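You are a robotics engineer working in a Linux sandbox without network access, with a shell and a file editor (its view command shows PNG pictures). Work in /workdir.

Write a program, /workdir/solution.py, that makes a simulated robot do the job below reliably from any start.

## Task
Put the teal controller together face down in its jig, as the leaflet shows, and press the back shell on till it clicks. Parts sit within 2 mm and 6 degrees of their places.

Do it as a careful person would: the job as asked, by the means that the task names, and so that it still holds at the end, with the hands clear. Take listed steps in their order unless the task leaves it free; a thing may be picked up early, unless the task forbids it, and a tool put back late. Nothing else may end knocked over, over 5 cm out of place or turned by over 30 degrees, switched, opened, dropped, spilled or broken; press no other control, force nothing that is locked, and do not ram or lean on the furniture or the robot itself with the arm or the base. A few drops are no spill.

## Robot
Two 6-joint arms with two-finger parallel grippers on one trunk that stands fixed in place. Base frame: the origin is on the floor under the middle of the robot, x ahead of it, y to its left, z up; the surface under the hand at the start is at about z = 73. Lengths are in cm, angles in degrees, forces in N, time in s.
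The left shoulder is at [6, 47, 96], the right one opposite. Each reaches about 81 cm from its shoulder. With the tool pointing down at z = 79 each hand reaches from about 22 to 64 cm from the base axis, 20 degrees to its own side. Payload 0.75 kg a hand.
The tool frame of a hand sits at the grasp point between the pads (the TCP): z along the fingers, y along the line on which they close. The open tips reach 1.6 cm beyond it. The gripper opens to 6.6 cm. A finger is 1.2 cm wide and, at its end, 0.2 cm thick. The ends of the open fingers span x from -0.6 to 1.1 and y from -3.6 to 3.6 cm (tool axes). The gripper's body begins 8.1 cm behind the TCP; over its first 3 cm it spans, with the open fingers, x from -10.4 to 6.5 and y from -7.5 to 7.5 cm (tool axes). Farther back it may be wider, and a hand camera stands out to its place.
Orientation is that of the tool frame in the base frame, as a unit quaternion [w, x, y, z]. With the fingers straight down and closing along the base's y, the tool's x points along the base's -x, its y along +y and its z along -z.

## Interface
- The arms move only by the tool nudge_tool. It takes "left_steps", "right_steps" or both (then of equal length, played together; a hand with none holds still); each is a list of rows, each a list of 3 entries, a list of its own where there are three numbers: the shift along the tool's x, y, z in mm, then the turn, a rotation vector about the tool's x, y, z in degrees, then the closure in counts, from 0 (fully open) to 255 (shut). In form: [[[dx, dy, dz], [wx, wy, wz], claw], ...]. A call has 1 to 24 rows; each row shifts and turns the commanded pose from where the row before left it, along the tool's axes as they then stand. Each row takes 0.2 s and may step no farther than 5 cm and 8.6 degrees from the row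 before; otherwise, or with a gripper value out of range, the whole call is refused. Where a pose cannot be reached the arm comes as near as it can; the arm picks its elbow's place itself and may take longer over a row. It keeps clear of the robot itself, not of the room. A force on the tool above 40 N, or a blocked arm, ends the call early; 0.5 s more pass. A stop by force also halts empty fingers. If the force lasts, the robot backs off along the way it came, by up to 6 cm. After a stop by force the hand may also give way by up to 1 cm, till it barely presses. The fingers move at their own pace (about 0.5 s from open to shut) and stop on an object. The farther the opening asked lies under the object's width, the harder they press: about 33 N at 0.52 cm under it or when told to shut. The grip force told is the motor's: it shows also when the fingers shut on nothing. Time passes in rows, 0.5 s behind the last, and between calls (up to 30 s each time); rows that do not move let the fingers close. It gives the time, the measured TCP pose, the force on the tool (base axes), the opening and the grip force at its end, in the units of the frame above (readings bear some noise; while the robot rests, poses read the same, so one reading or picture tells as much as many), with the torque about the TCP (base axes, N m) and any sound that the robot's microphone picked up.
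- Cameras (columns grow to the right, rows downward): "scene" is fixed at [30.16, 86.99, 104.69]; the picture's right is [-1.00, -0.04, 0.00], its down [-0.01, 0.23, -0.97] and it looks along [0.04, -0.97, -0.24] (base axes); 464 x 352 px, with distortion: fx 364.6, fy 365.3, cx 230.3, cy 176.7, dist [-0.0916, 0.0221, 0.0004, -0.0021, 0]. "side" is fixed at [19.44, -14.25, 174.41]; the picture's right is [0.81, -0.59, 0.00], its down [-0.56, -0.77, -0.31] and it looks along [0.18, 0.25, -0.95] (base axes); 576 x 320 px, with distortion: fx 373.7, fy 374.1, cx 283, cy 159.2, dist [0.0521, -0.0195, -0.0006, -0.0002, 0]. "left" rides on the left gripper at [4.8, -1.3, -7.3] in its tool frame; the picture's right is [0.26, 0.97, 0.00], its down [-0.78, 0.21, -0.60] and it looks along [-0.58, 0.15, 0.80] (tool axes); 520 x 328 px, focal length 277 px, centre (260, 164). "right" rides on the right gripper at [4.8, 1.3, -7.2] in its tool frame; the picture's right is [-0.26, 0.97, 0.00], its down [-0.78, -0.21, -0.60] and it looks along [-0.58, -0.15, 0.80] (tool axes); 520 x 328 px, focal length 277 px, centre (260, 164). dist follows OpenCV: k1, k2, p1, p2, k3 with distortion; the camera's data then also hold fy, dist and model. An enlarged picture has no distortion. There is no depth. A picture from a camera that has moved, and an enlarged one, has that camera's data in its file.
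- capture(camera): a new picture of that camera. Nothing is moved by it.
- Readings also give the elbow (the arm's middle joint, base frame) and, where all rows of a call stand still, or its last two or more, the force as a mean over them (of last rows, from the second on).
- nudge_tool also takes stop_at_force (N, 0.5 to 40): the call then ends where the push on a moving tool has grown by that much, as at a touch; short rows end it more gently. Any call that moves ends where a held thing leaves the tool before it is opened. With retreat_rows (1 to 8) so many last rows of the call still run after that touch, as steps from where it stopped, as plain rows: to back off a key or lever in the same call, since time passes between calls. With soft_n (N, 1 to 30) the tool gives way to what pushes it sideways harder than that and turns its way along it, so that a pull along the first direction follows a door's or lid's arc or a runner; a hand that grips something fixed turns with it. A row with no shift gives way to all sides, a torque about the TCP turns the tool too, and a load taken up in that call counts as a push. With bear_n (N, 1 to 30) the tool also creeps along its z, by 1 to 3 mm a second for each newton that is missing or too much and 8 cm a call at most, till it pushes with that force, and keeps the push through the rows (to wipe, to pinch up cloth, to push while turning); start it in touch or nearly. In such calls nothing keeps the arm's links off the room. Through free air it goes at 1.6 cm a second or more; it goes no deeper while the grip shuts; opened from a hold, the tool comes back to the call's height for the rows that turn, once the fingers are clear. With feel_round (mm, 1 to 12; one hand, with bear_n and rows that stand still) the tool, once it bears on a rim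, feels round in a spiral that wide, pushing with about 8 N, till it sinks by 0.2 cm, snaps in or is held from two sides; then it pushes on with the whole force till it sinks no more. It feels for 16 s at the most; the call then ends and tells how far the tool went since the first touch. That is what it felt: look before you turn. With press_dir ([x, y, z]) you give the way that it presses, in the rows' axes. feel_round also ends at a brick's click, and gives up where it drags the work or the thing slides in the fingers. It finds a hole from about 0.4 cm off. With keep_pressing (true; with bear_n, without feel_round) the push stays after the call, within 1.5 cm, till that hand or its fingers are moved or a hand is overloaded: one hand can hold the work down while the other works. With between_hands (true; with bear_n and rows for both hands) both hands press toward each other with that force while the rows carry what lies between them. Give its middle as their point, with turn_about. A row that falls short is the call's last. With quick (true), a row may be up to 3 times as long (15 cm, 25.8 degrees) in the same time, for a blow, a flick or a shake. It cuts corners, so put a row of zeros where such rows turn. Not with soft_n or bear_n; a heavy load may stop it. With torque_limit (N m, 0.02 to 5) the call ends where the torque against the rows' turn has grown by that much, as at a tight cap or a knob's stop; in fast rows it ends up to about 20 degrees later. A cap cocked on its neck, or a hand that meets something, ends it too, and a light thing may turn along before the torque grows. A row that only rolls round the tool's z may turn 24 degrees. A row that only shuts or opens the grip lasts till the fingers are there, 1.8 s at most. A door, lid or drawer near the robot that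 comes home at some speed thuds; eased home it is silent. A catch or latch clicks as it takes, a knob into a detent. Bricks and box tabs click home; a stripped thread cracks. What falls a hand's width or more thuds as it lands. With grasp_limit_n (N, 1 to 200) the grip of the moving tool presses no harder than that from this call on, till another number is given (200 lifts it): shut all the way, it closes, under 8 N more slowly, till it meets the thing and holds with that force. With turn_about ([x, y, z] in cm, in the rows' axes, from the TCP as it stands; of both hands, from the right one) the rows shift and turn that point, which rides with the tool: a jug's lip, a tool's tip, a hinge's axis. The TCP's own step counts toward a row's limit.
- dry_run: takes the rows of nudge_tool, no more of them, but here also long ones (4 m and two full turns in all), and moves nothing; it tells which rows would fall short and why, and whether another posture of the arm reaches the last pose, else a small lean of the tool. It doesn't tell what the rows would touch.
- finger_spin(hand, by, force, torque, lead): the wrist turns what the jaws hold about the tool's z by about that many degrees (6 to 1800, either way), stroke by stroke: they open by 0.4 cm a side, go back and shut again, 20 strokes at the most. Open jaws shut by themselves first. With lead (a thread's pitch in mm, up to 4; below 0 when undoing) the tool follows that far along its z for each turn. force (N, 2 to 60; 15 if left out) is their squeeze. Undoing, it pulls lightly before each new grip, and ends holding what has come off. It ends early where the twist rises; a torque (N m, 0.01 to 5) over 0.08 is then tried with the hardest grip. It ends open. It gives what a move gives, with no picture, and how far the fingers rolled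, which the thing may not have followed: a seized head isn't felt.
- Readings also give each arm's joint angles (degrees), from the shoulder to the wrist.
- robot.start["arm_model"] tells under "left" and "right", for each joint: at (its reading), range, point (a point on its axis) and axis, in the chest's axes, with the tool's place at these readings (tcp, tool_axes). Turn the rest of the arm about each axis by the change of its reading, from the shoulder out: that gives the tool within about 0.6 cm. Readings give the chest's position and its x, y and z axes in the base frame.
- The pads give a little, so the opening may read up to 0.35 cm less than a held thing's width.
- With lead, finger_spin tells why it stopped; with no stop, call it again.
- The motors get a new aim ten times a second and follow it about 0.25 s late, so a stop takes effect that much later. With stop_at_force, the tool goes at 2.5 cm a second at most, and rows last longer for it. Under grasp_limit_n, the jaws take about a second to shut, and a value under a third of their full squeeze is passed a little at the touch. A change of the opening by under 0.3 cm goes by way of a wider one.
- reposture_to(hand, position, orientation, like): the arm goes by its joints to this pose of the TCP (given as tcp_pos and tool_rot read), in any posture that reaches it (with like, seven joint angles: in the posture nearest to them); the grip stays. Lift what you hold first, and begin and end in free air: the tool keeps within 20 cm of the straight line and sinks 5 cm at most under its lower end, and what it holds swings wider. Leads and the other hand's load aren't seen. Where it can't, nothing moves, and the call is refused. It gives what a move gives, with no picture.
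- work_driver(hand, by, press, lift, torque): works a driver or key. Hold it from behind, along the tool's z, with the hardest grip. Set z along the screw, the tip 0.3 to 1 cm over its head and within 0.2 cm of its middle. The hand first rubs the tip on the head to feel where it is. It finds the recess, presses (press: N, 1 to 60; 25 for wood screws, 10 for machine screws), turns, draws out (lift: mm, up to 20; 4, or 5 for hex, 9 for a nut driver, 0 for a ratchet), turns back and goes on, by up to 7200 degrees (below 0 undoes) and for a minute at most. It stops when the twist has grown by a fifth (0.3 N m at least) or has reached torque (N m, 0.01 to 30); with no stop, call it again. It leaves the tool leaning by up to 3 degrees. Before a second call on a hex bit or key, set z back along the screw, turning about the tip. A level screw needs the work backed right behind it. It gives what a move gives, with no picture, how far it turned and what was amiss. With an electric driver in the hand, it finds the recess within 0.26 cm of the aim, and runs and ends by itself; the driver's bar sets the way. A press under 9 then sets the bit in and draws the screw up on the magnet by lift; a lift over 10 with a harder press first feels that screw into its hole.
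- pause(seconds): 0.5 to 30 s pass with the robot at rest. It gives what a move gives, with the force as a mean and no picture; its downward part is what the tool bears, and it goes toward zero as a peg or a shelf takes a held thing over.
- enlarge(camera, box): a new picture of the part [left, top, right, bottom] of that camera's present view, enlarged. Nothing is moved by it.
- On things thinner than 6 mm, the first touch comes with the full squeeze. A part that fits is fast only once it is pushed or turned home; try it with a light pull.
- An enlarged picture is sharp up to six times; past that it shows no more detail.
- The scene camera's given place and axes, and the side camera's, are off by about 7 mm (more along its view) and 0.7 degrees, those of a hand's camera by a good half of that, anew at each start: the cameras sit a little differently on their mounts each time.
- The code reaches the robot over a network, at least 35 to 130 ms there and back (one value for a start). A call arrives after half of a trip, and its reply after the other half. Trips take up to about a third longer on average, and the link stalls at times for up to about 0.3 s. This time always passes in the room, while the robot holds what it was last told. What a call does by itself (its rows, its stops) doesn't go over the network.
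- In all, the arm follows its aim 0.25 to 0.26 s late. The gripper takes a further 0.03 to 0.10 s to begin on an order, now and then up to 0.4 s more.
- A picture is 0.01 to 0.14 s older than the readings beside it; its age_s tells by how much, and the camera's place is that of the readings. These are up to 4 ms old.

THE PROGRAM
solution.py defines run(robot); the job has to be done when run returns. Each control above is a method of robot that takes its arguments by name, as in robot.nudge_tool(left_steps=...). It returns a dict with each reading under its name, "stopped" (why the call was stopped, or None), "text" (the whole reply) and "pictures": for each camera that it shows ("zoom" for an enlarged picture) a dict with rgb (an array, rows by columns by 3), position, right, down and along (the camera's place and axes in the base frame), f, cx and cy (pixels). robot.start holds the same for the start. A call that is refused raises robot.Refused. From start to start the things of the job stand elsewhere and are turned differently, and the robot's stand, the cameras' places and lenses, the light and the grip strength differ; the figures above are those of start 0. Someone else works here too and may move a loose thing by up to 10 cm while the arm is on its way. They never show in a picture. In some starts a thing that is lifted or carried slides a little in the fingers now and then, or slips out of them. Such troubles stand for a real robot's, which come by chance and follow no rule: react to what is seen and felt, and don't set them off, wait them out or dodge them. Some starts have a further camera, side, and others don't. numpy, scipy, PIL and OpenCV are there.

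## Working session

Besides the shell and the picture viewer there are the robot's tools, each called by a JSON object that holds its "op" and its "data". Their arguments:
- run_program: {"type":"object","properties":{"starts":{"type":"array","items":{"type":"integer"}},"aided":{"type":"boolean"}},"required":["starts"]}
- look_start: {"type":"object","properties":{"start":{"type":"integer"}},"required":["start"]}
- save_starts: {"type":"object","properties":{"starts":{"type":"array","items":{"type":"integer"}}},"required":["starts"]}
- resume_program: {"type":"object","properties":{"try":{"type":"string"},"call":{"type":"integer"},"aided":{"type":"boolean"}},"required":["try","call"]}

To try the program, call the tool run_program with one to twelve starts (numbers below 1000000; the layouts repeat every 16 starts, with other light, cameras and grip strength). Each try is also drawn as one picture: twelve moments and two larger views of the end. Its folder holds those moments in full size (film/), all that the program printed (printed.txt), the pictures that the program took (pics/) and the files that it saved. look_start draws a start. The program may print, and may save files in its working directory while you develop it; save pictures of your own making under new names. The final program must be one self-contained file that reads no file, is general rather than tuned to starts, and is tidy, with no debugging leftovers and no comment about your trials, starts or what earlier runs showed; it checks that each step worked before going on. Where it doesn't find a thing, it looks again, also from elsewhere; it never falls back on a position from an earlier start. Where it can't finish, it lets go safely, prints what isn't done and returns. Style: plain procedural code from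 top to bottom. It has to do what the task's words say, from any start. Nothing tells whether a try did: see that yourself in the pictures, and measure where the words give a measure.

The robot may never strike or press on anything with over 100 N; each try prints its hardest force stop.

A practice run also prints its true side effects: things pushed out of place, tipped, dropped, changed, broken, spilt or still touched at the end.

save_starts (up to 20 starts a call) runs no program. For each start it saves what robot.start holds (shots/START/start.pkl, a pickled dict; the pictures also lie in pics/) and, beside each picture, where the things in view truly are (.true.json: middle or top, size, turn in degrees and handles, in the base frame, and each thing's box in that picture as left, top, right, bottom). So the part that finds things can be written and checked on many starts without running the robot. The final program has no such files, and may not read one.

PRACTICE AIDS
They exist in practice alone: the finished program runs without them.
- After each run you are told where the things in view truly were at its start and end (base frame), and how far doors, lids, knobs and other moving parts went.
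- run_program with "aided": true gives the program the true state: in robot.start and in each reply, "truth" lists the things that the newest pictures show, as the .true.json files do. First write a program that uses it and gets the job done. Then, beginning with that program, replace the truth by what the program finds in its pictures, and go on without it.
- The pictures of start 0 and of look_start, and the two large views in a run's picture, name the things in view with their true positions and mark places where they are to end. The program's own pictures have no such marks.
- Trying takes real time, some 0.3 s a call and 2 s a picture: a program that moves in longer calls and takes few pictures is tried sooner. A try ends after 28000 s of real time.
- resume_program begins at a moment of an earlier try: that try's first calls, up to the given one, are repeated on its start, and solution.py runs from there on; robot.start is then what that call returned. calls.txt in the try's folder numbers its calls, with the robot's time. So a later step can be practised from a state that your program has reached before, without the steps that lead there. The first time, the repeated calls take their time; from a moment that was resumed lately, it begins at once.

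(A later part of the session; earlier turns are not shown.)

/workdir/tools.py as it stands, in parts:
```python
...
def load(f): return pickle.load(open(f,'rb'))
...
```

```bash
cd /workdir; cat src/b_models.py
```

```text
# ---------------------------------------------------------------- the things
# Each has its own frame: origin under its middle, z up, x toward the direction key's end.

MAT_TOP, TABLE_TOP = 73.6, 73.0
RINGS = {"purple": (-2.75, 0), "orange": (-5.25, 0), "white": (-4, 1.25), "yellow": (-4, -1.25)}
PINS = ((-1.6, .9), (1.6, .9))
CELLS = 50      # cells per cm in a thing's height map


def outline(a, b, r, steps=3, x=0, y=0):
    """A rectangle of half sides a and b, with its corners rounded in so many steps."""
    t = np.radians(np.arange(4)[:, None] * 90 + np.linspace(0, 90, steps + 1)).ravel()
    sx, sy = np.repeat([1, -1, -1, 1], steps + 1), np.repeat([1, 1, -1, -1], steps + 1)
    return np.c_[x + sx * (a - r) + r * np.cos(t), y + sy * (b - r) + r * np.sin(t)]


def box(x, y, a, b):
    return np.array([[x - a, y - b], [x + a, y - b], [x + a, y + b], [x - a, y + b]], float)


def circle(x, y, r, steps=32):
    t = np.arange(steps) * 2 * np.pi / steps
    return np.c_[x + r * np.cos(t), y + r * np.sin(t)]


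def cross(x, a, b):
    arm = np.array([[a, -b], [a, b], [b, b]])
    return np.vstack([arm @ turn([0, 0, 90 * k])[:2, :2].T for k in range(4)]) + [x, 0]


def at(points, z):
    return np.c_[points, np.full(len(points), z)]


def rim(points, z):
    return np.stack([at(points, z), at(np.roll(points, -1, 0), z)], 1)


def posts(points, z0, z1):
    return np.stack([at(points, z0), at(points, z1)], 1)


def model(solids, edges, paints, face, period=360, drums=()):
    """solids: (outline, bottom, top), later ones cut into earlier ones; edges: what shows as lines;
    paints: (colour, points that have it, points that don't); face: height of its main face;
    period: the turn that leaves it the same; drums: (radius, bottom, top) of round walls."""
    size = np.max([np.r_[abs(o).max(0), z1] for o, _, z1 in solids], 0)
    low, high = np.full((2, *((size[1::-1] + .1) * 2 * CELLS).astype(int)), -9, np.float32)
    for o, z0, z1 in solids:
        corners = [np.round(((o + size[:2] + .1) * CELLS - .5) * 16).astype(np.int32)]
        cv2.fillPoly(low, corners, z0, shift=4)
        cv2.fillPoly(high, corners, z1, shift=4)
    return dict(size=size, low=cv2.dilate(low, None), high=cv2.erode(high, None), edges=np.vstack(edges),
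                paints=paints, face=face, period=period, drums=drums)


def jig_model():
    plate, pads = outline(8.8, 4.6, .64), [box(0, 0, 1.2, 2.4), box(6.46, 0, .35, .8), box(-6.46, 0, .35, .8)]
    solids = [(plate, 0, .5)] + [(pad, 0, 1.0) for pad in pads]
    edges = [rim(plate, .5)] + [rim(pad, 1.0) for pad in pads]
    stands = [flat(s * 7.065, 0, 0, 90 - 90 * s) for s in (1, -1)]
    stands += [flat(x, s * 2.965, 0, 90 * s) for s in (1, -1) for x in (4.1, -4.1)]
    side = np.array([[0, .5], [0, 1.5], [.25, 1.85], [.81, 1.85], [.81, .5]])
    for T in stands:
        solids += [(apply(T, at(box(.4, 0, .4, .69), 0))[:, :2], 0, 1.5), (apply(T, at(box(.53, 0, .28, .69), 0))[:, :2], 0, 1.85)]
        a, b = (apply(T, np.insert(side, 1, y, 1)) for y in (.69, -.69))
        edges += [np.stack([a[:-1], a[1:]], 1), np.stack([b[:-1], b[1:]], 1), np.stack([a[1:4], b[1:4]], 1)]
    paints = [("dark", at(box(0, 0, .6, 1.5), 1), at(box(0, 0, 2.2, 1.5), .5)),
              ("white", np.array([apply(T, [.45, 0, 1.7]) for T in stands]),
               np.array([apply(T, [.45, y, .5]) for T in stands for y in (1.8, -1.8)]))]
    return model(solids, edges, paints, .8, 180)


def front_model():
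    outer, inner = outline(6.99, 2.9, 2.18), outline(6.8, 2.71, 1.99)
    block, hole = outline(1.5, 1.5, .34, x=4), cross(4, 1.29, .478)
    solids = [(outer, 0, 1.09), (inner, 0, .2), (block, 0, .7), (hole, -9, -9)]
    edges = [rim(outer, 1.09), rim(inner, 1.09), rim(block, .7), rim(hole, .7)]
    paints = [("teal", at(np.r_[box(0, -.5, .7, 1), box(4, 0, 1, 1), box(0, 0, 6, 1.5)], .4), at(outline(7.7, 3.6, 2.5), .5))]
    for colour, (x, y) in RINGS.items():
        solids += [(circle(x, y, .785), 0, .7), (circle(x, y, .582), -9, -9)]
        edges += [rim(circle(x, y, .785), .7), rim(circle(x, y, .582), .7)]
    for x, y in PINS:
        solids += [(circle(x, y, .45), 0, .8), (circle(x, y, .2), 0, 1.8)]
        edges += [rim(circle(x, y, .45, 12), .8)]
    for s in (1, -1):
        for x in (3.5, -3.5):
            solids += [(box(x, s * 2.58, 1, .09), 0, 1.37)]
            edges += [rim(box(x, s * 2.486, 1, 0), 1.37)[:1]]
        solids += [(box(s * 6.68, 0, .09, .6), 0, 1.37)]
        edges += [rim(box(s * 6.585, 0, 0, .6), 1.37)[1:2]]
    rings = np.vstack([circle(x, y, .68, 8) for x, y in RINGS.values()])
    return model(solids, edges, paints + [("teal", at(-rings, .7), at(rings, .7))], .9)


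def sheet_model():
    shape = outline(6, 2.2, 1.75)
    dots = np.array([[x + d * dx, d * dy] for x, d in ((-4, 1.25), (4, .9)) for dx, dy in ((1, 0), (-1, 0), (0, 1), (0, -1))])
    edges = [rim(shape, .15)] + [rim(circle(x, y, .295, 16), .15) for x, y in PINS]
    edges += [rim(circle(x, y, .218, 16), .4) for x, y in dots]
    paints = [("white", at(np.r_[box(0, -.5, .6, .8), box(0, 0, 2.5, 1.5)], .15), at(outline(6.8, 3, 2), 0))]
    return model([(shape, 0, .15)] + [(circle(x, y, .4), 0, .39) for x, y in dots], edges, paints, .2)


def board_model():
    shape = outline(6.3, 2.4, 1.86)
    solids, edges = [(shape, 0, .16)], [rim(shape, .16)]
    edges += [rim(circle(x, y, r, 16), .16) for x, y in PINS for r in (.3, .433)]
    edges += [rim(box(*chip), .24) for chip in ((0, -.8, .46, .46), (0, 1.2, .305, .205), (1.5, -1.3, .26, .21), (4.2, 1.7, .354, .155))]
    for x, a, b, gap, end in ((-4, 2.05, 1.545, .99, 1.71), (4.2, 1.54, .944, .79, 1.31)):
        for s in (1, -1):
            solids += [(box(x + s * (a - .09), 0, .09, .61), 0, .55)]
            edges += [rim(box(x + s * a, 0, 0, .61), .56)[1:2]]
            for t in (1, -1):
                solids += [(box(x + s * (gap + end) / 2, t * (b - .09), (end - gap) / 2, .09), 0, .55)]
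                edges += [rim(box(x + s * (gap + end) / 2, t * b, (end - gap) / 2, 0), .56)[:1]]
    paints = [("green", at(np.r_[box(0, 0, 4, .3), box(0, 0, .9, 1.9), box(0, 0, 2.5, 1.9)], .16), at(outline(7, 3.1, 2), 0))]
    return model(solids, edges, paints, .2)


def back_model():
    wall, lid = outline(7, 2.9, 2.2), outline(7, 2.9, 2.03, 8)
    paints = [("teal", at(np.r_[box(0, 0, 1, 1.5), box(0, 0, 3.5, 2), box(0, 0, 6, 1)], 1.7), at(outline(8, 3.9, 2.5), .9))]
    return model([(lid, 0, 1.55)], [rim(wall, 0), rim(lid, 1.55)], paints, 1.5, 180)


def battery_model():
    shape, band = outline(1.8, 1.3, .12), np.array([[1.12, -1.3], [1.12, 1.3]])
    edges = [rim(shape, .8), rim(shape, 0), rim(band, .8)[:1], posts(band, 0, .8)]
    paints = [("amber", at(np.r_[box(1.46, 0, 0, .3), box(1.46, 0, 0, .9)], .8), at(np.r_[box(-.3, 0, .8, .8), box(0, 0, .3, .3)], .8))]
    return model([(shape, 0, .8)], edges, paints, .8)


def motor_model():
    blocks = box(-.4, 0, .9, .7), box(.95, 0, .35, .7)
    edges = [e for b in blocks for e in (rim(b, 1), rim(b, 0), posts(b, 0, 1))]
    paints = [("amber", at(box(.95, 0, .08, .35), .9), at(box(-.4, 0, .4, .35), .9))]
    return model([(b, 0, 1) for b in blocks], edges, paints, 1.0)


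def key_model():
    disc, stem = circle(0, 0, 1.45, 48), cross(0, 1.2, .4)
    edges = [rim(disc, 1.2), rim(disc, 1.05), rim(stem, 0), posts(stem, 0, 1.05)]
    paints = [("dark", at(np.r_[circle(0, 0, .5, 4), circle(0, 0, 1, 8)], 1.1), at(circle(0, 0, 2.2, 12), .8))]
    return model([(disc, 1.05, 1.2), (stem, 0, 1.2)], edges, paints, 1.2, 90)


def button_model(colour):
    flange, stem = circle(0, 0, .7), circle(0, 0, .55)
    around = np.r_[at(circle(0, 0, 1.35, 10), .7), [[0, 0, -.6], [0, 0, 1.9]]][:10]
    paints = [(colour, np.r_[at(circle(0, 0, .3, 6), 1), at(circle(0, 0, .15, 3), .6)], around)]
    return model([(flange, 1.05, 1.2), (stem, 0, 1.2)], [rim(flange, 1.2), rim(flange, 1.05), rim(stem, 0)],
                 paints, 1.1, 0, [(.55, 0, 1.05)])


MODEL = {"jig": jig_model(), "front": front_model(), "board": board_model(), "sheet": sheet_model(),
         "back": back_model(), "battery": battery_model(), "motor": motor_model(),
         **{colour: button_model(colour) for colour in RINGS}, "key": key_model()}


def finger_section(z, opening, side):
    """The four corners of a finger's cross-section at z along the tool."""
    back, y = 1.6 - z, opening * .495 - .01
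    xs, ys = (-.145 - .346 * back, .843 + .202 * back), (y + .096 * back, y + .18 + .437 * back)
    return np.array([[xs[i], side * ys[j], z] for i, j in ((0, 0), (1, 0), (1, 1), (0, 1))])


def fingers_model(opening):
    """The outline of the two fingers, in the tool's frame."""
    edges = []
    for side in (1, -1):
        tip, root = finger_section(1.6, opening, side), finger_section(-2, opening, side)
        edges += [[tip[0], tip[1]], [tip[0], root[0]], [tip[2], root[2]]]
    return dict(edges=np.array(edges), drums=())
```

```bash
cd /workdir; cat src/c_vision.py; cat tools.py; cat mont.py
```

```text
# ---------------------------------------------------------------- seeing

WIDTH, HEIGHT = 520, 328
HUES = {"teal": (172, 20), "green": (130, 28), "orange": (21, 11), "yellow": (46, 11), "amber": (40, 14), "purple": (282, 35)}
COLOURS = list(HUES) + ["white", "dark"]


def nominal_mount(hand):
    s = -1 if hand == "left" else 1
    right, along = np.array([-.256 * s, .96668, 0]), np.array([-.5768, -.15275 * s, .80248])
    M = pose((4.835, 1.279 * s, -7.259))
    M[:3, :3] = np.c_[right, np.cross(along, right), along]
    return M


def mount(hand):
    return nominal_mount(hand) @ pose(ARM[hand]["cal"][12:15], ARM[hand]["cal"][15:])


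def camera(view):
    return tool_at(view["hand"], view["q"]) @ mount(view["hand"])


def pixels(view, C):
    """Picture positions of points in the camera's frame."""
    return view["centre"] + view["f"] * C[..., :2] / np.maximum(C[..., 2:], .5)


def wide_view(hand):
    return dict(hand=hand, f=ARM[hand]["focal"], centre=np.array([WIDTH, HEIGHT]) / 2, q=ARM[hand]["q"])


def unhidden(view):
    """Mask of the picture's parts that the fingers leave free."""
    mask = np.ones((HEIGHT, WIDTH), np.uint8)
    to_camera = inv(mount(view["hand"]))
    for side in (1, -1):
        finger = np.vstack([finger_section(z, view["opening"], side) for z in (1.6, -5.5)])
        y = view["opening"] / 2
        root = [[x, side * (y + dy), z] for x, z in ((2.25, -3.6), (3.1, -5.9), (-2, -5.9)) for dy in (.5, 4)]
        for solid in (finger, root):
            hull = cv2.convexHull(np.clip(pixels(view, apply(to_camera, solid)), -2e4, 2e4).astype(np.int32))
            cv2.fillConvexPoly(mask, hull, 0)
    margin = int(3 + view["f"] * .004)
    return cv2.erode(mask, np.ones((2 * margin + 1,) * 2), borderValue=0)


def snap(robot, hand, points=None, margin=12):
    """A picture of the hand's camera, enlarged around the given points of the room if there are any."""
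    arm = ARM[hand]
    zoom = 1
    if points is not None:
        wide = wide_view(hand)
        u = np.clip(pixels(wide, apply(inv(camera(wide)), points)), 0, (WIDTH, HEIGHT))
        zoom = np.clip(min((WIDTH, HEIGHT) / (np.ptp(u, axis=0) + 2 * margin)), 1, 6)
        half = np.array([WIDTH, HEIGHT]) / zoom / 2
        middle = np.clip((u.min(0) + u.max(0)) / 2, half, (WIDTH, HEIGHT) - half)
    if zoom > 1.1:
        picture = robot.enlarge(camera=hand, box=[round(v) for v in np.r_[middle - half, middle + half]])["pictures"]["zoom"]
    else:
        picture = robot.capture(camera=hand)["pictures"][hand]
    # The picture's own place is a fresher reading of the joints, but lies a steady bit off the tool's.
    T = pose(picture["position"])
    T[:3, :3] = np.c_[picture["right"], picture["down"], picture["along"]]
    T = T @ inv(nominal_mount(hand))
    if arm["fresh"]:
        arm["shifts"].append(T[:3, 3] - chain(hand, arm["q"])[0][:3, 3])
    T[:3, 3] -= np.median(arm["shifts"], 0)
    arm["q"], arm["fresh"] = joints_for(hand, base_error(hand, arm["cal"]) @ T) + arm["cal"][:6], False
    view = dict(hand=hand, q=arm["q"].copy(), opening=arm["opening"], f=picture["f"],
                centre=np.array([picture["cx"], picture["cy"]]), image=np.array(picture["rgb"], np.float32))
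    view["free"] = unhidden(view)
    return view


def blocked(m, P, eye):
    """Which of the points P the thing m hides from the eye, both in its own frame."""
    ray = (eye - P) / norm(eye - P, axis=1)[:, None] + 1e-9
    ends = np.stack([(m["size"] * [-1, -1, 0] - P) / ray, (m["size"] - P) / ray])
    near, far = np.maximum(ends.min(0).max(1), .05), ends.max(0).min(1)
    hit = np.flatnonzero(far > near)
    t = near[hit, None] + np.minimum(far - near, 5)[hit, None] * np.linspace(0, 1, 50)
    Q = P[hit, None] + ray[hit, None] * t[..., None]
    j, i = np.moveaxis(((Q[..., :2] + m["size"][:2] + .1) * CELLS).astype(int), -1, 0)
    out = np.zeros(len(P), bool)
    out[hit] = ((Q[..., 2] < m["high"][i, j] - .01) & (Q[..., 2] > m["low"][i, j] + .01)).any(1)
    return out


def edge_points(m, eye, step):
    """Points on the edges that show from the eye, and the edges' directions, in the thing's frame."""
    edges = m["edges"]
    for r, z0, z1 in m["drums"]:
        a = np.arctan2(eye[1], eye[0]) + np.array([1, -1]) * np.arccos(min(1, r / (norm(eye[:2]) + 1e-9)))
        edges = np.r_[edges, posts(r * np.c_[np.cos(a), np.sin(a)], z0, z1)]
    span = edges[:, 1] - edges[:, 0]
    length = norm(span, axis=1)
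    way = span / (length[:, None] + 1e-9)
    along = np.arange(step / 2, length.sum(), step)
    k = np.searchsorted(length.cumsum(), along)
    P, way = edges[k, 1] - way[k] * (length.cumsum()[k] - along)[:, None], way[k]
    ray = (eye - P) / norm(eye - P, axis=1)[:, None]
    shows = abs((ray * way).sum(1)) < .97
    if "size" in m:
        shows &= ~blocked(m, P, eye)
    return P[shows], way[shows]


def in_sight(view, C, covers):
    """Which points of the camera's frame are in the picture and hidden neither by fingers nor by covers."""
    u = np.clip(pixels(view, C), 0, (WIDTH - 1, HEIGHT - 1)).astype(int)
    good = (view["free"][u[:, 1], u[:, 0]] > 0) & (C[:, 2] > 1)
    for name, T in covers:
        good &= ~blocked(MODEL[name], apply(inv(T), C), inv(T)[:3, 3])
    return good


def edges_across(image, u, normal, reach):
    """Offsets and strengths (0 to 1) of the sharp edges met along each normal."""
    steps = np.arange(-reach - 4, reach + 5)
    line = 0
    for aside in (-1.5, 0, 1.5):
        q = (u[:, None] + normal[:, None] * steps[:, None] + aside * normal[:, None, ::-1] * [1, -1] - .5).astype(np.float32)
        line = line + cv2.remap(image, q[..., 0], q[..., 1], cv2.INTER_LINEAR, borderMode=cv2.BORDER_REPLICATE) / 3
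    slope, drift = (line[:, 5:-3] - line[:, 3:-5]) / 2, (line[:, 8:] - line[:, :-8]) / 8
    size = norm(slope, axis=2)
    sharp = (norm(slope - drift, axis=2) / ((line[:, 5:-3] + line[:, 3:-5]).mean(2) / 2 + 20))[:, 1:-1]
    before, here, after = size[:, :-2], size[:, 1:-1], size[:, 2:]
    peak = (here >= before) & (here > after)
    fine = .5 * (before - after) / np.minimum(before - 2 * here + after, -1e-6)
    return steps[5:-5] + peak * fine, peak * sharp ** 2 / (sharp ** 2 + .05 ** 2)


def fit(view, m, T0, slack, doubt, covers=()):
    """Lays the model's edges on the picture's, beginning at the pose T0 in the camera's frame.

    slack: how far T0 may be off (cm, degrees, own axes); doubt: the same in the picture (cm).
    Returns the pose, the share of its edges that were seen, the share in sight and the fit's information.
    """
    T, scale = T0, view["f"] / norm(T0[:3, 3])
    prior = 1 / np.array(slack, float) ** 2
    widths = np.geomspace(max(1.5, min(doubt * scale, 14)), 1, 5)
    for n, width in enumerate(np.r_[np.repeat(widths, 2), 1]):
        if n % 4 == 0:
            P, way = edge_points(m, inv(T)[:3, 3], max(3.5 / scale, norm(np.diff(m["edges"], axis=1), axis=2).sum() / 700))
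            good = in_sight(view, apply(T, P), covers)
            if good.sum() < 12:
                return T0, 0, 0, np.zeros((6, 6))
            P, way = P[good], way[good]
        C = apply(T, P)
        u = pixels(view, C)
        normal = (pixels(view, apply(T, P + way * .01)) - u)[:, ::-1] * [1, -1]
        normal /= norm(normal, axis=1)[:, None] + 1e-9
        offsets, strengths = edges_across(view["image"], u, normal, int(3 * width) + 3)
        pull = strengths * np.exp(-.5 * (offsets / width) ** 2)
        total = pull.sum(1)
        weight = total / (total + .15)
        row = (np.c_[normal, -(normal * C[:, :2]).sum(1) / C[:, 2]] * view["f"] / C[:, 2:]) @ T[:3, :3]
        J = np.c_[row, np.cross(P, row) * RAD]
        JW = J.T * weight / (width ** 2 * max(1, len(P) / 150))
        gradient = JW @ ((pull * offsets).sum(1) / (total + 1e-9)) - prior * twist(inv(T0) @ T)
        step = np.linalg.solve(JW @ J + np.diag(prior), gradient)
        T = T @ pose(step[:3], step[3:])
    return T, weight.mean(), good.mean(), JW @ J


def colour_maps(image):
    """How much each pixel has of each of COLOURS."""
    hue, saturation, _ = cv2.split(cv2.cvtColor(np.maximum(image, 0) + 4, cv2.COLOR_RGB2HSV))
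    strong = np.clip((saturation - .14) / .24, 0, 1)
    maps = [strong * np.exp(-(wrap(hue - middle) / width) ** 2) for middle, width in HUES.values()]
    return maps + [np.log(image.min(2) + 12) / .6, -np.log(image.max(2) + 12) / .6]


def paint_score(m, mean_of):
    """How well the colours suit the model; mean_of(colour, points) averages a colour map."""
    return sum(np.clip(mean_of(colour, inside) - mean_of(colour, outside), -.5, .8) / .8
               for colour, inside, outside in m["paints"]) / len(m["paints"])


def paint_match(view, m, T, covers=()):
    def mean_of(colour, P):
        C = apply(T, P)
        good = in_sight(view, C, covers)
        u = np.clip(pixels(view, C[good] if good.any() else C), 0, (WIDTH - 1, HEIGHT - 1)).astype(int)
        return view["colours"][COLOURS.index(colour)][u[:, 1], u[:, 0]].mean()

    if "colours" not in view:
        view["colours"] = colour_maps(cv2.GaussianBlur(view["image"], (0, 0), 1))
    return paint_score(m, mean_of)


def plan_maps(views, level, corner, cells, cell):
    """Edge maps (eight directions) and colour maps of the views as seen from above, on the plane z = level."""
    total, weights = np.zeros((8 + len(COLOURS), cells[1], cells[0]), np.float32), 0
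    fine = 3
    for view in views:
        cam = camera(view)
        X, Y = np.meshgrid(*[corner[k] + (np.arange(cells[k] * fine) + .5) * cell / fine for k in (0, 1)])
        C = apply(inv(cam), np.dstack([X, Y, X * 0 + level]))
        u = (pixels(view, C) - .5).astype(np.float32)
        free = cv2.remap(view["free"], u, None, cv2.INTER_NEAREST) * (C[..., 2] > 1).astype(np.float32)
        if not free.any():
            continue
        far = norm(C, axis=2)
        blur = .4 * view["f"] * cell / fine / far[free > 0].min()
        top = cv2.remap(cv2.GaussianBlur(view["image"], (0, 0), max(blur, .5)), u, None, cv2.INTER_LINEAR, borderMode=cv2.BORDER_REPLICATE)
        sharp = cv2.GaussianBlur(top, (0, 0), .7) - .8 * cv2.GaussianBlur(top, (0, 0), 3)
        gx, gy = (cv2.Sobel(sharp, -1, *d) / (8 * (top.mean(2, keepdims=True) + 20)) for d in ((1, 0), (0, 1)))
        xx, yy, xy = (gx * gx).sum(2), (gy * gy).sum(2), (gx * gy).sum(2)
        maps = []
        for a in np.arange(8) * np.pi / 4:
            energy = np.maximum((xx - yy) * np.cos(a) + 2 * xy * np.sin(a) - .4 * (xx + yy), 0).astype(np.float32)
            maps.append(cv2.dilate(energy / (energy + .025 ** 2) * free, None))
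        weight = cv2.resize(free * ((cam[2, 3] - level) / far).astype(np.float32) ** 10, cells, interpolation=cv2.INTER_AREA)
        total += [cv2.resize(M, cells, interpolation=cv2.INTER_AREA) * weight for M in maps + colour_maps(top)]
        weights = weights + weight
    seen = np.broadcast_to(weights > 0, total.shape[1:])
    total /= weights + np.float32(1e-12)
    for k, M in enumerate(total):
        if k < 8:
            M[:] = cv2.GaussianBlur(M, (0, 0), .7) - cv2.GaussianBlur(M, (0, 0), 5)
        elif seen.any():
            M[~seen] = np.median(M[seen])
    return total * np.float32([2] * 8 + [1] * len(COLOURS))[:, None, None]


def scan(views, m, guesses, reach, cell, taken=(), keep=3, maps=None):
    """Slides each guessed pose by up to reach (x, y) over the views. Returns the best (score, pose) pairs.

    taken: (name, pose) of things on whose ground it isn't looked for; maps: a store for plan_maps.
    """
    middle = guesses[0][:2, 3]
    level = round(guesses[0][2, 3] + m["face"], 1)
    steps = np.ceil(np.array(reach) / cell).astype(int)
    border = int((norm(m["size"]) + 3) / cell) if maps is None else int(13 / cell)
    corner = middle - (steps + border + .5) * cell
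    maps = {} if maps is None else maps
    if (level, cell) not in maps:
        maps[level, cell] = plan_maps(views, level, corner, tuple(2 * (steps + border) + 1), cell)
    M = maps[level, cell]
    eye = camera(views[0])[:3, 3] if len(views) == 1 and max(reach) < 15 else np.r_[middle, 400]

    def on_plane(Q):
        return (eye + (Q - eye) * (level - eye[2]) / (Q[:, 2:] - eye[2]))[:, :2]

    def mean_over(channels, Q):
        first = np.clip(((on_plane(Q) - corner) / cell).astype(int) - steps, 0, 2 * border)
        return sum(M[k, i:i + 2 * steps[1] + 1, j:j + 2 * steps[0] + 1] for k, (j, i) in zip(channels, first)) / len(Q)

    shifts = np.dstack(np.meshgrid(*[np.arange(-s, s + 1) * cell for s in steps]))
    best, which = np.full(shifts.shape[:2], -9.), np.zeros(shifts.shape[:2], int)
    for n, T in enumerate(guesses):
        P, way = edge_points(m, apply(inv(T), eye), max(cell * .7, norm(np.diff(m["edges"], axis=1), axis=2).sum() / 220))
        d = on_plane(apply(T, P + way * .01)) - on_plane(apply(T, P))
        score = mean_over(np.round(np.arctan2(d[:, 0], -d[:, 1]) / np.pi * 8).astype(int) % 8, apply(T, P))
        score = .65 * score + .35 * paint_score(m, lambda c, Q: mean_over([8 + COLOURS.index(c)] * len(Q), apply(T, Q)))
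        which[score > best], best = n, np.maximum(score, best)
    for name, T in taken:
        local = apply(inv(T), np.dstack([middle + shifts, np.full(best.shape, T[2, 3])]))
        best[(abs(local[..., :2]) < MODEL[name]["size"][:2] + .3).all(2)] = -9
    found = []
    for _ in range(keep):
        i, j = np.unravel_index(best.argmax(), best.shape)
        if best[i, j] > 0:
            found.append((best[i, j], pose((*shifts[i, j], 0)) @ guesses[which[i, j]]))
        best[norm(shifts - shifts[i, j], axis=2) < m["size"][1]] = -9
    return found


# ---------------------------------------------------------------- calibration
# Per arm: six joint offsets, the shoulder's offset and the camera's offset on its mount.

CAL_SPREAD = np.array([2.5] * 6 + [.5, .5, 1, .6, .6, .6] + [.3] * 3 + [.6] * 3)
SIGHTINGS = []      # (hand, joint readings, spot or None for the fingers, pose in the camera's frame, information)
SPOTS = []          # [pose, height it rests at] of things while they lay still


def note_sighting(view, spot, T, information):
    floor = np.diag(np.array([.02, .02, .03, .12, .12, .08]) ** 2)
    SIGHTINGS.append((view["hand"], view["q"], spot, T, inv(inv(information + np.eye(6) * 1e-6) + floor)))


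def calibrate(rounds=2):
    """Finds the offsets that make all sightings agree, with the things lying level at their heights."""
    first = {hand: 18 * k for k, hand in enumerate(HANDS)}
    for n in range(rounds):
        A, b = np.zeros((36 + 6 * len(SPOTS),) * 2), np.zeros(36 + 6 * len(SPOTS))
        terms = [(first[hand] + np.arange(18), np.eye(18), -ARM[hand]["cal"], np.diag(CAL_SPREAD ** -2.)) for hand in HANDS]
        for k, (T, height) in enumerate(SPOTS):
            level = turn_of(T[:3, :3].T @ turn([0, 0, yaw_of(T)]))
            terms.append((36 + 6 * k + np.arange(6), np.eye(6), np.r_[0, 0, height - T[2, 3], level], np.diag([1e-4, 1e-4, 400, 40, 40, 1e-4])))
        for hand, q, spot, T, information in SIGHTINGS:
            cal, J = ARM[hand]["cal"], np.zeros((6, 24))
            J[:, 12:18] = adjoint(inv(T))
            if spot is None:
                miss, spot = twist(inv(mount(hand) @ T)), 0
            else:
                tool = chain(hand, q + cal[:6])[0]
                seen = tool @ mount(hand) @ T
                J[:, :6] = np.kron(np.eye(2), seen[:3, :3].T) @ jacobian(hand, q + cal[:6], seen[:3, 3])
                J[:, 6:12], J[:, 18:] = adjoint(inv(seen) @ pose(SHOULDER[hand])), -np.eye(6)
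                miss = twist(inv(base_error(hand, cal) @ seen) @ SPOTS[spot][0])
            outlier = miss @ information @ miss / (25 * 30 ** max(0, rounds - n - 2))
            columns = np.r_[first[hand] + np.arange(18), 36 + 6 * spot + np.arange(6)][:len(b) - 18]
            terms.append((columns, J[:, :len(columns)], miss, information / (1 + outlier)))
        for columns, J, miss, information in terms:
            A[np.ix_(columns, columns)] += J.T @ information @ J
            b[columns] += J.T @ information @ miss
        step = np.linalg.solve(A, b)
        for hand in HANDS:
            ARM[hand]["cal"] = ARM[hand]["cal"] + step[first[hand]:first[hand] + 18]
        for spot, x in zip(SPOTS, step[36:].reshape(-1, 6)):
            spot[0] = spot[0] @ pose(x[:3], x[3:])
import numpy as np, cv2, pickle, json, glob, os
from dev import *
from mont import mont
def pose(p,R=None):
    T=np.eye(4); T[:3,3]=p
    if R is not None: T[:3,:3]=R
    return T
inv=np.linalg.inv
def apply(T,P): return np.asarray(P,float)@T[:3,:3].T+T[:3,3]
def camT(pic):
    R=np.stack([pic['right'],pic['down'],pic['along']],1); u,_,v=np.linalg.svd(R)
    return pose(pic['position'],u@v)
def pix(pic,C): return np.stack([pic['cx']+pic['f']*C[...,0]/C[...,2],pic['cy']+pic['f']*C[...,1]/C[...,2]],-1)
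def truth(s):
    T={}
    for f in glob.glob(f'/workdir/shots/{s}/pics/*.true.json'):
        for t in json.load(open(f))['things']: T[t['name']]=t
    return T
def tpose(t): return pose([t['centre'][0],t['centre'][1],t['foot_top_z'][0]],rv([0,0,t['yaw']]))
def load(f): return pickle.load(open(f,'rb'))
def rectify(pic,Tco,z,hx,hy,s,grid=True,gain=None):
    xs=np.arange(-hx*s,hx*s)/s; ys=-np.arange(-hy*s,hy*s)/s
    X,Y=np.meshgrid(xs,ys); u=pix(pic,apply(Tco,np.stack([X,Y,X*0+z],-1))).astype('f4')-0.5
    im=cv2.remap(np.ascontiguousarray(pic['rgb'][...,::-1]),u[...,0],u[...,1],cv2.INTER_CUBIC)
    if gain: im=(255*(im/255.)**gain).astype('u1')
    if grid:
        o=im.copy()
        for x in range(-int(hx),int(hx)+1): cv2.line(o,(int((x+hx)*s),0),(int((x+hx)*s),9999),(0,255,255),1); cv2.putText(im,str(x),(int((x+hx)*s)+2,10),0,.4,(0,255,255))
        for y in range(-int(hy),int(hy)+1): cv2.line(o,(0,int((hy-y)*s)),(9999,int((hy-y)*s)),(0,255,255),1); cv2.putText(im,str(y),(2,int((hy-y)*s)-2),0,.4,(0,255,255))
        im=cv2.addWeighted(im,.75,o,.25,0)
    return im
import sys,cv2,numpy as np
def mont(ims,cols=3,scale=1.0,labels=None):
    ims=[cv2.imread(i) if isinstance(i,str) else i for i in ims]
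    ims=[cv2.resize(i,None,fx=scale,fy=scale,interpolation=cv2.INTER_CUBIC if scale>1 else cv2.INTER_AREA) if scale!=1 else i for i in ims]
    h=max(i.shape[0] for i in ims);w=max(i.shape[1] for i in ims)
    rows=(len(ims)+cols-1)//cols
    out=np.zeros((rows*h,cols*w,3),np.uint8)
    for k,i in enumerate(ims):
        if i.ndim==2: i=cv2.cvtColor(i,cv2.COLOR_GRAY2BGR)
        y,x=k//cols*h,k%cols*w
        out[y:y+i.shape[0],x:x+i.shape[1]]=i
        if labels: cv2.putText(out,str(labels[k]),(x+3,y+12),0,0.42,(0,255,255),1)
    return out
if __name__=='__main__':
    o,c,s=sys.argv[1],int(sys.argv[2]),float(sys.argv[3])
    fs=sys.argv[4:]
    cv2.imwrite(o,mont(fs,c,s,[f.split('/')[-3][-10:]+'/'+f.split('/')[-1][:-4] if f.count('/')>1 else f for f in fs]))
```

```bash
cd /workdir; ls runs/006_start4 runs/007_start4 | head -150 | tr '\n' ' '; cat cal2x.py; python3 -c "
import json
d=json.load(open('shots/4/pics/000_scene.true.json'));print(d.keys());
for t in d['things']: print(t)
"; ls shots/4/pics
```

```text
runs/006_start4: back_shell_0w.pkl back_shell_0w.png back_shell_0z.pkl back_shell_0z.png back_shell_1w.pkl back_shell_1w.png back_shell_1z.pkl back_shell_1z.png back_shell_2w.pkl back_shell_2w.png back_shell_2z.pkl back_shell_2z.png back_shell_3w.pkl back_shell_3w.png back_shell_3z.pkl back_shell_3z.png back_shell_4w.pkl back_shell_4w.png back_shell_4z.pkl back_shell_4z.png back_shell_5w.pkl back_shell_5w.png back_shell_5z.pkl back_shell_5z.png back_shell_6w.pkl back_shell_6w.png back_shell_6z.pkl back_shell_6z.png back_shell_7w.pkl back_shell_7w.png back_shell_7z.pkl back_shell_7z.png back_shell_8w.pkl back_shell_8w.png back_shell_8z.pkl back_shell_8z.png back_shell_9w.pkl back_shell_9w.png back_shell_9z.pkl back_shell_9z.png calls.txt controller_jig_0w.pkl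 controller_jig_0w.png controller_jig_0z.pkl controller_jig_0z.png controller_jig_1w.pkl controller_jig_1w.png controller_jig_1z.pkl controller_jig_1z.png controller_jig_2w.pkl controller_jig_2w.png controller_jig_2z.pkl controller_jig_2z.png controller_jig_3w.pkl controller_jig_3w.png controller_jig_3z.pkl controller_jig_3z.png controller_jig_4w.pkl controller_jig_4w.png controller_jig_4z.pkl controller_jig_4z.png controller_jig_5w.pkl controller_jig_5w.png controller_jig_5z.pkl controller_jig_5z.png direction_key_0w.pkl direction_key_0w.png direction_key_0z.pkl direction_key_0z.png direction_key_1w.pkl direction_key_1w.png direction_key_1z.pkl direction_key_1z.png direction_key_2w.pkl direction_key_2w.png direction_key_2z.pkl direction_key_2z.png direction_key_3w.pkl direction_key_3w.png direction_key_3z.pkl direction_key_3z.png direction_key_4w.pkl direction_key_4w.png direction_key_4z.pkl direction_key_4z.png direction_key_5w.pkl direction_key_5w.png direction_key_5z.pkl direction_key_5z.png direction_key_6w.pkl direction_key_6w.png direction_key_6z.pkl direction_key_6z.png direction_key_7w.pkl direction_key_7w.png direction_key_7z.pkl direction_key_7z.png direction_key_8w.pkl direction_key_8w.png direction_key_8z.pkl direction_key_8z.png direction_key_9w.pkl direction_key_9w.png direction_key_9z.pkl direction_key_9z.png film film.png front_shell_0w.pkl front_shell_0w.png front_shell_0z.pkl front_shell_0z.png front_shell_1w.pkl front_shell_1w.png front_shell_1z.pkl front_shell_1z.png front_shell_2w.pkl front_shell_2w.png front_shell_2z.pkl front_shell_2z.png front_shell_3w.pkl front_shell_3w.png front_shell_3z.pkl front_shell_3z.png front_shell_4w.pkl front_shell_4w.png front_shell_4z.pkl front_shell_4z.png front_shell_5w.pkl front_shell_5w.png front_shell_5z.pkl front_shell_5z.png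 front_shell_6w.pkl front_shell_6w.png front_shell_6z.pkl front_shell_6z.png front_shell_7w.pkl front_shell_7w.png front_shell_7z.pkl front_shell_7z.png front_shell_8w.pkl front_shell_8w.png front_shell_8z.pkl front_shell_8z.png main_board_0w.pkl main_board_0w.png main_board_0z.pkl main_board_0z.png main_board_1w.pkl main_board_1w.png from m4 import *
data=load('v/cal.pkl'); X={}; MM={}
def model(h,q,x,M):
    p,R=fk(h,q+x[:6]); return pose(x[6:9]+SH[h],rv(x[9:12]))@pose(-SH[h])@pose(p,R)@M@pose(x[12:15],rv(x[15:18]))
if os.path.exists('v/calx.pkl'): X,MM=load('v/calx.pkl')
else:
  for h in('right','left'):
    D=[d for i,d in enumerate(data[h]) if not(h=='right' and i==17)]
    M=D[0][2].copy(); M[:3,3]=np.mean([d[2][:3,3] for d in D],0); names=sorted({d[0] for d in D})
    sg=np.array([2]*6+[1]*6+[.3]*3+[.4]*3+[.03,.03,.03,.3]*len(names))
    def res(y):
        x=y*sg; out=[]
        for n,q,_,T,O in D:
            k=18+4*names.index(n); E=inv(O@pose(x[k:k+3],rv([0,0,x[k+3]])))@model(h,q,x,M)@T
            out.append(np.r_[O[:3,:3]@E[:3,3],O[:3,:3]@vr(E[:3,:3])])
        return np.r_[(np.array(out)/[.04,.04,.04,.15,.15,.15]).ravel(),y]
    X[h]=least_squares(res,np.zeros(len(sg))).x*sg; MM[h]=M; print(h,X[h][:18].round(2),M.round(4))
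  pickle.dump((X,MM),open('v/calx.pkl','wb'))
def cam(h,q): return model(h,q,X[h],MM[h])
dict_keys(['time_s', 'things'])
{'name': 'controller jig', 'centre': [47.0, -6.0, 74.5], 'size': [17.6, 9.2, 1.9], 'yaw': -90.0, 'tilt': 0, 'foot_top_z': [73.6, 75.5], 'box': [112, 211, 174, 252]}
{'name': 'front shell', 'centre': [44.0, 8.9, 74.5], 'size': [14.0, 5.8, 1.9], 'yaw': 4.0, 'tilt': 0, 'foot_top_z': [73.6, 75.5], 'box': [144, 238, 214, 270]}
{'name': 'orange pad button', 'centre': [38.2, 25.4, 74.2], 'size': [1.4, 1.4, 1.2], 'yaw': -31.0, 'tilt': 0, 'foot_top_z': [73.6, 74.8], 'box': [247, 279, 255, 288]}
{'name': 'white pad button', 'centre': [31.8, 26.8, 74.2], 'size': [1.4, 1.4, 1.2], 'yaw': -180.0, 'tilt': 0, 'foot_top_z': [73.6, 74.8], 'box': [282, 272, 289, 281]}
{'name': 'purple pad button', 'centre': [28.7, -3.7, 74.2], 'size': [1.4, 1.4, 1.2], 'yaw': -15.0, 'tilt': 0, 'foot_top_z': [73.6, 74.8], 'box': [214, 213, 220, 219]}
{'name': 'yellow pad button', 'centre': [34.7, 18.2, 74.2], 'size': [1.4, 1.4, 1.2], 'yaw': -51.0, 'tilt': 0, 'foot_top_z': [73.6, 74.8], 'box': [241, 256, 248, 265]}
{'name': 'direction key', 'centre': [32.6, 10.1, 74.2], 'size': [2.9, 2.9, 1.2], 'yaw': -94.0, 'tilt': 0, 'foot_top_z': [73.6, 74.8], 'box': [225, 236, 240, 248]}
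{'name': 'rubber key sheet', 'centre': [35.5, -4.0, 74.7], 'size': [12.0, 4.4, 0.4], 'yaw': -94.0, 'tilt': 0, 'foot_top_z': [74.5, 74.9], 'box': [176, 210, 208, 230]}
{'name': 'main board', 'centre': [52.5, -25.5, 74.8], 'size': [12.6, 4.8, 0.5], 'yaw': -97.0, 'tilt': 0, 'foot_top_z': [74.5, 75.0], 'box': [87, 196, 109, 214]}
{'name': 'pouch battery', 'centre': [46.8, -38.3, 74.0], 'size': [3.6, 2.6, 0.8], 'yaw': -2.0, 'tilt': 0, 'foot_top_z': [73.6, 74.4], 'box': [101, 186, 115, 193]}
{'name': 'vibration motor', 'centre': [51.3, -36.6, 74.1], 'size': [2.6, 1.4, 1.0], 'yaw': 57.0, 'tilt': 0, 'foot_top_z': [73.6, 74.6], 'box': [90, 190, 98, 196]}
{'name': 'back shell', 'centre': [30.6, -26.0, 74.5], 'size': [14.0, 5.8, 1.7], 'yaw': 124.0, 'tilt': 0, 'foot_top_z': [73.6, 75.3], 'box': [151, 183, 197, 199]}
{'name': 'project mat', 'centre': [43.0, -6.0, 73.7], 'size': [72.0, 32.0, 1.5], 'yaw': -90.0, 'tilt': 0, 'foot_top_z': [73.0, 74.5], 'box': [64, 178, 316, 349]}
{'name': 'controller leaflet', 'centre': [69.6, -0.2, 86.3], 'size': [42.0, 19.3, 26.5], 'yaw': -90.0, 'tilt': 0, 'foot_top_z': [73.0, 99.5], 'box': [-11, 124, 116, 357]}
000_left.json
000_left.png
000_left.true.json
000_right.json
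000_right.png
000_right.true.json
000_scene.json
000_scene.png
000_scene.true.json
000_side.json
000_side.png
000_side.true.json
```

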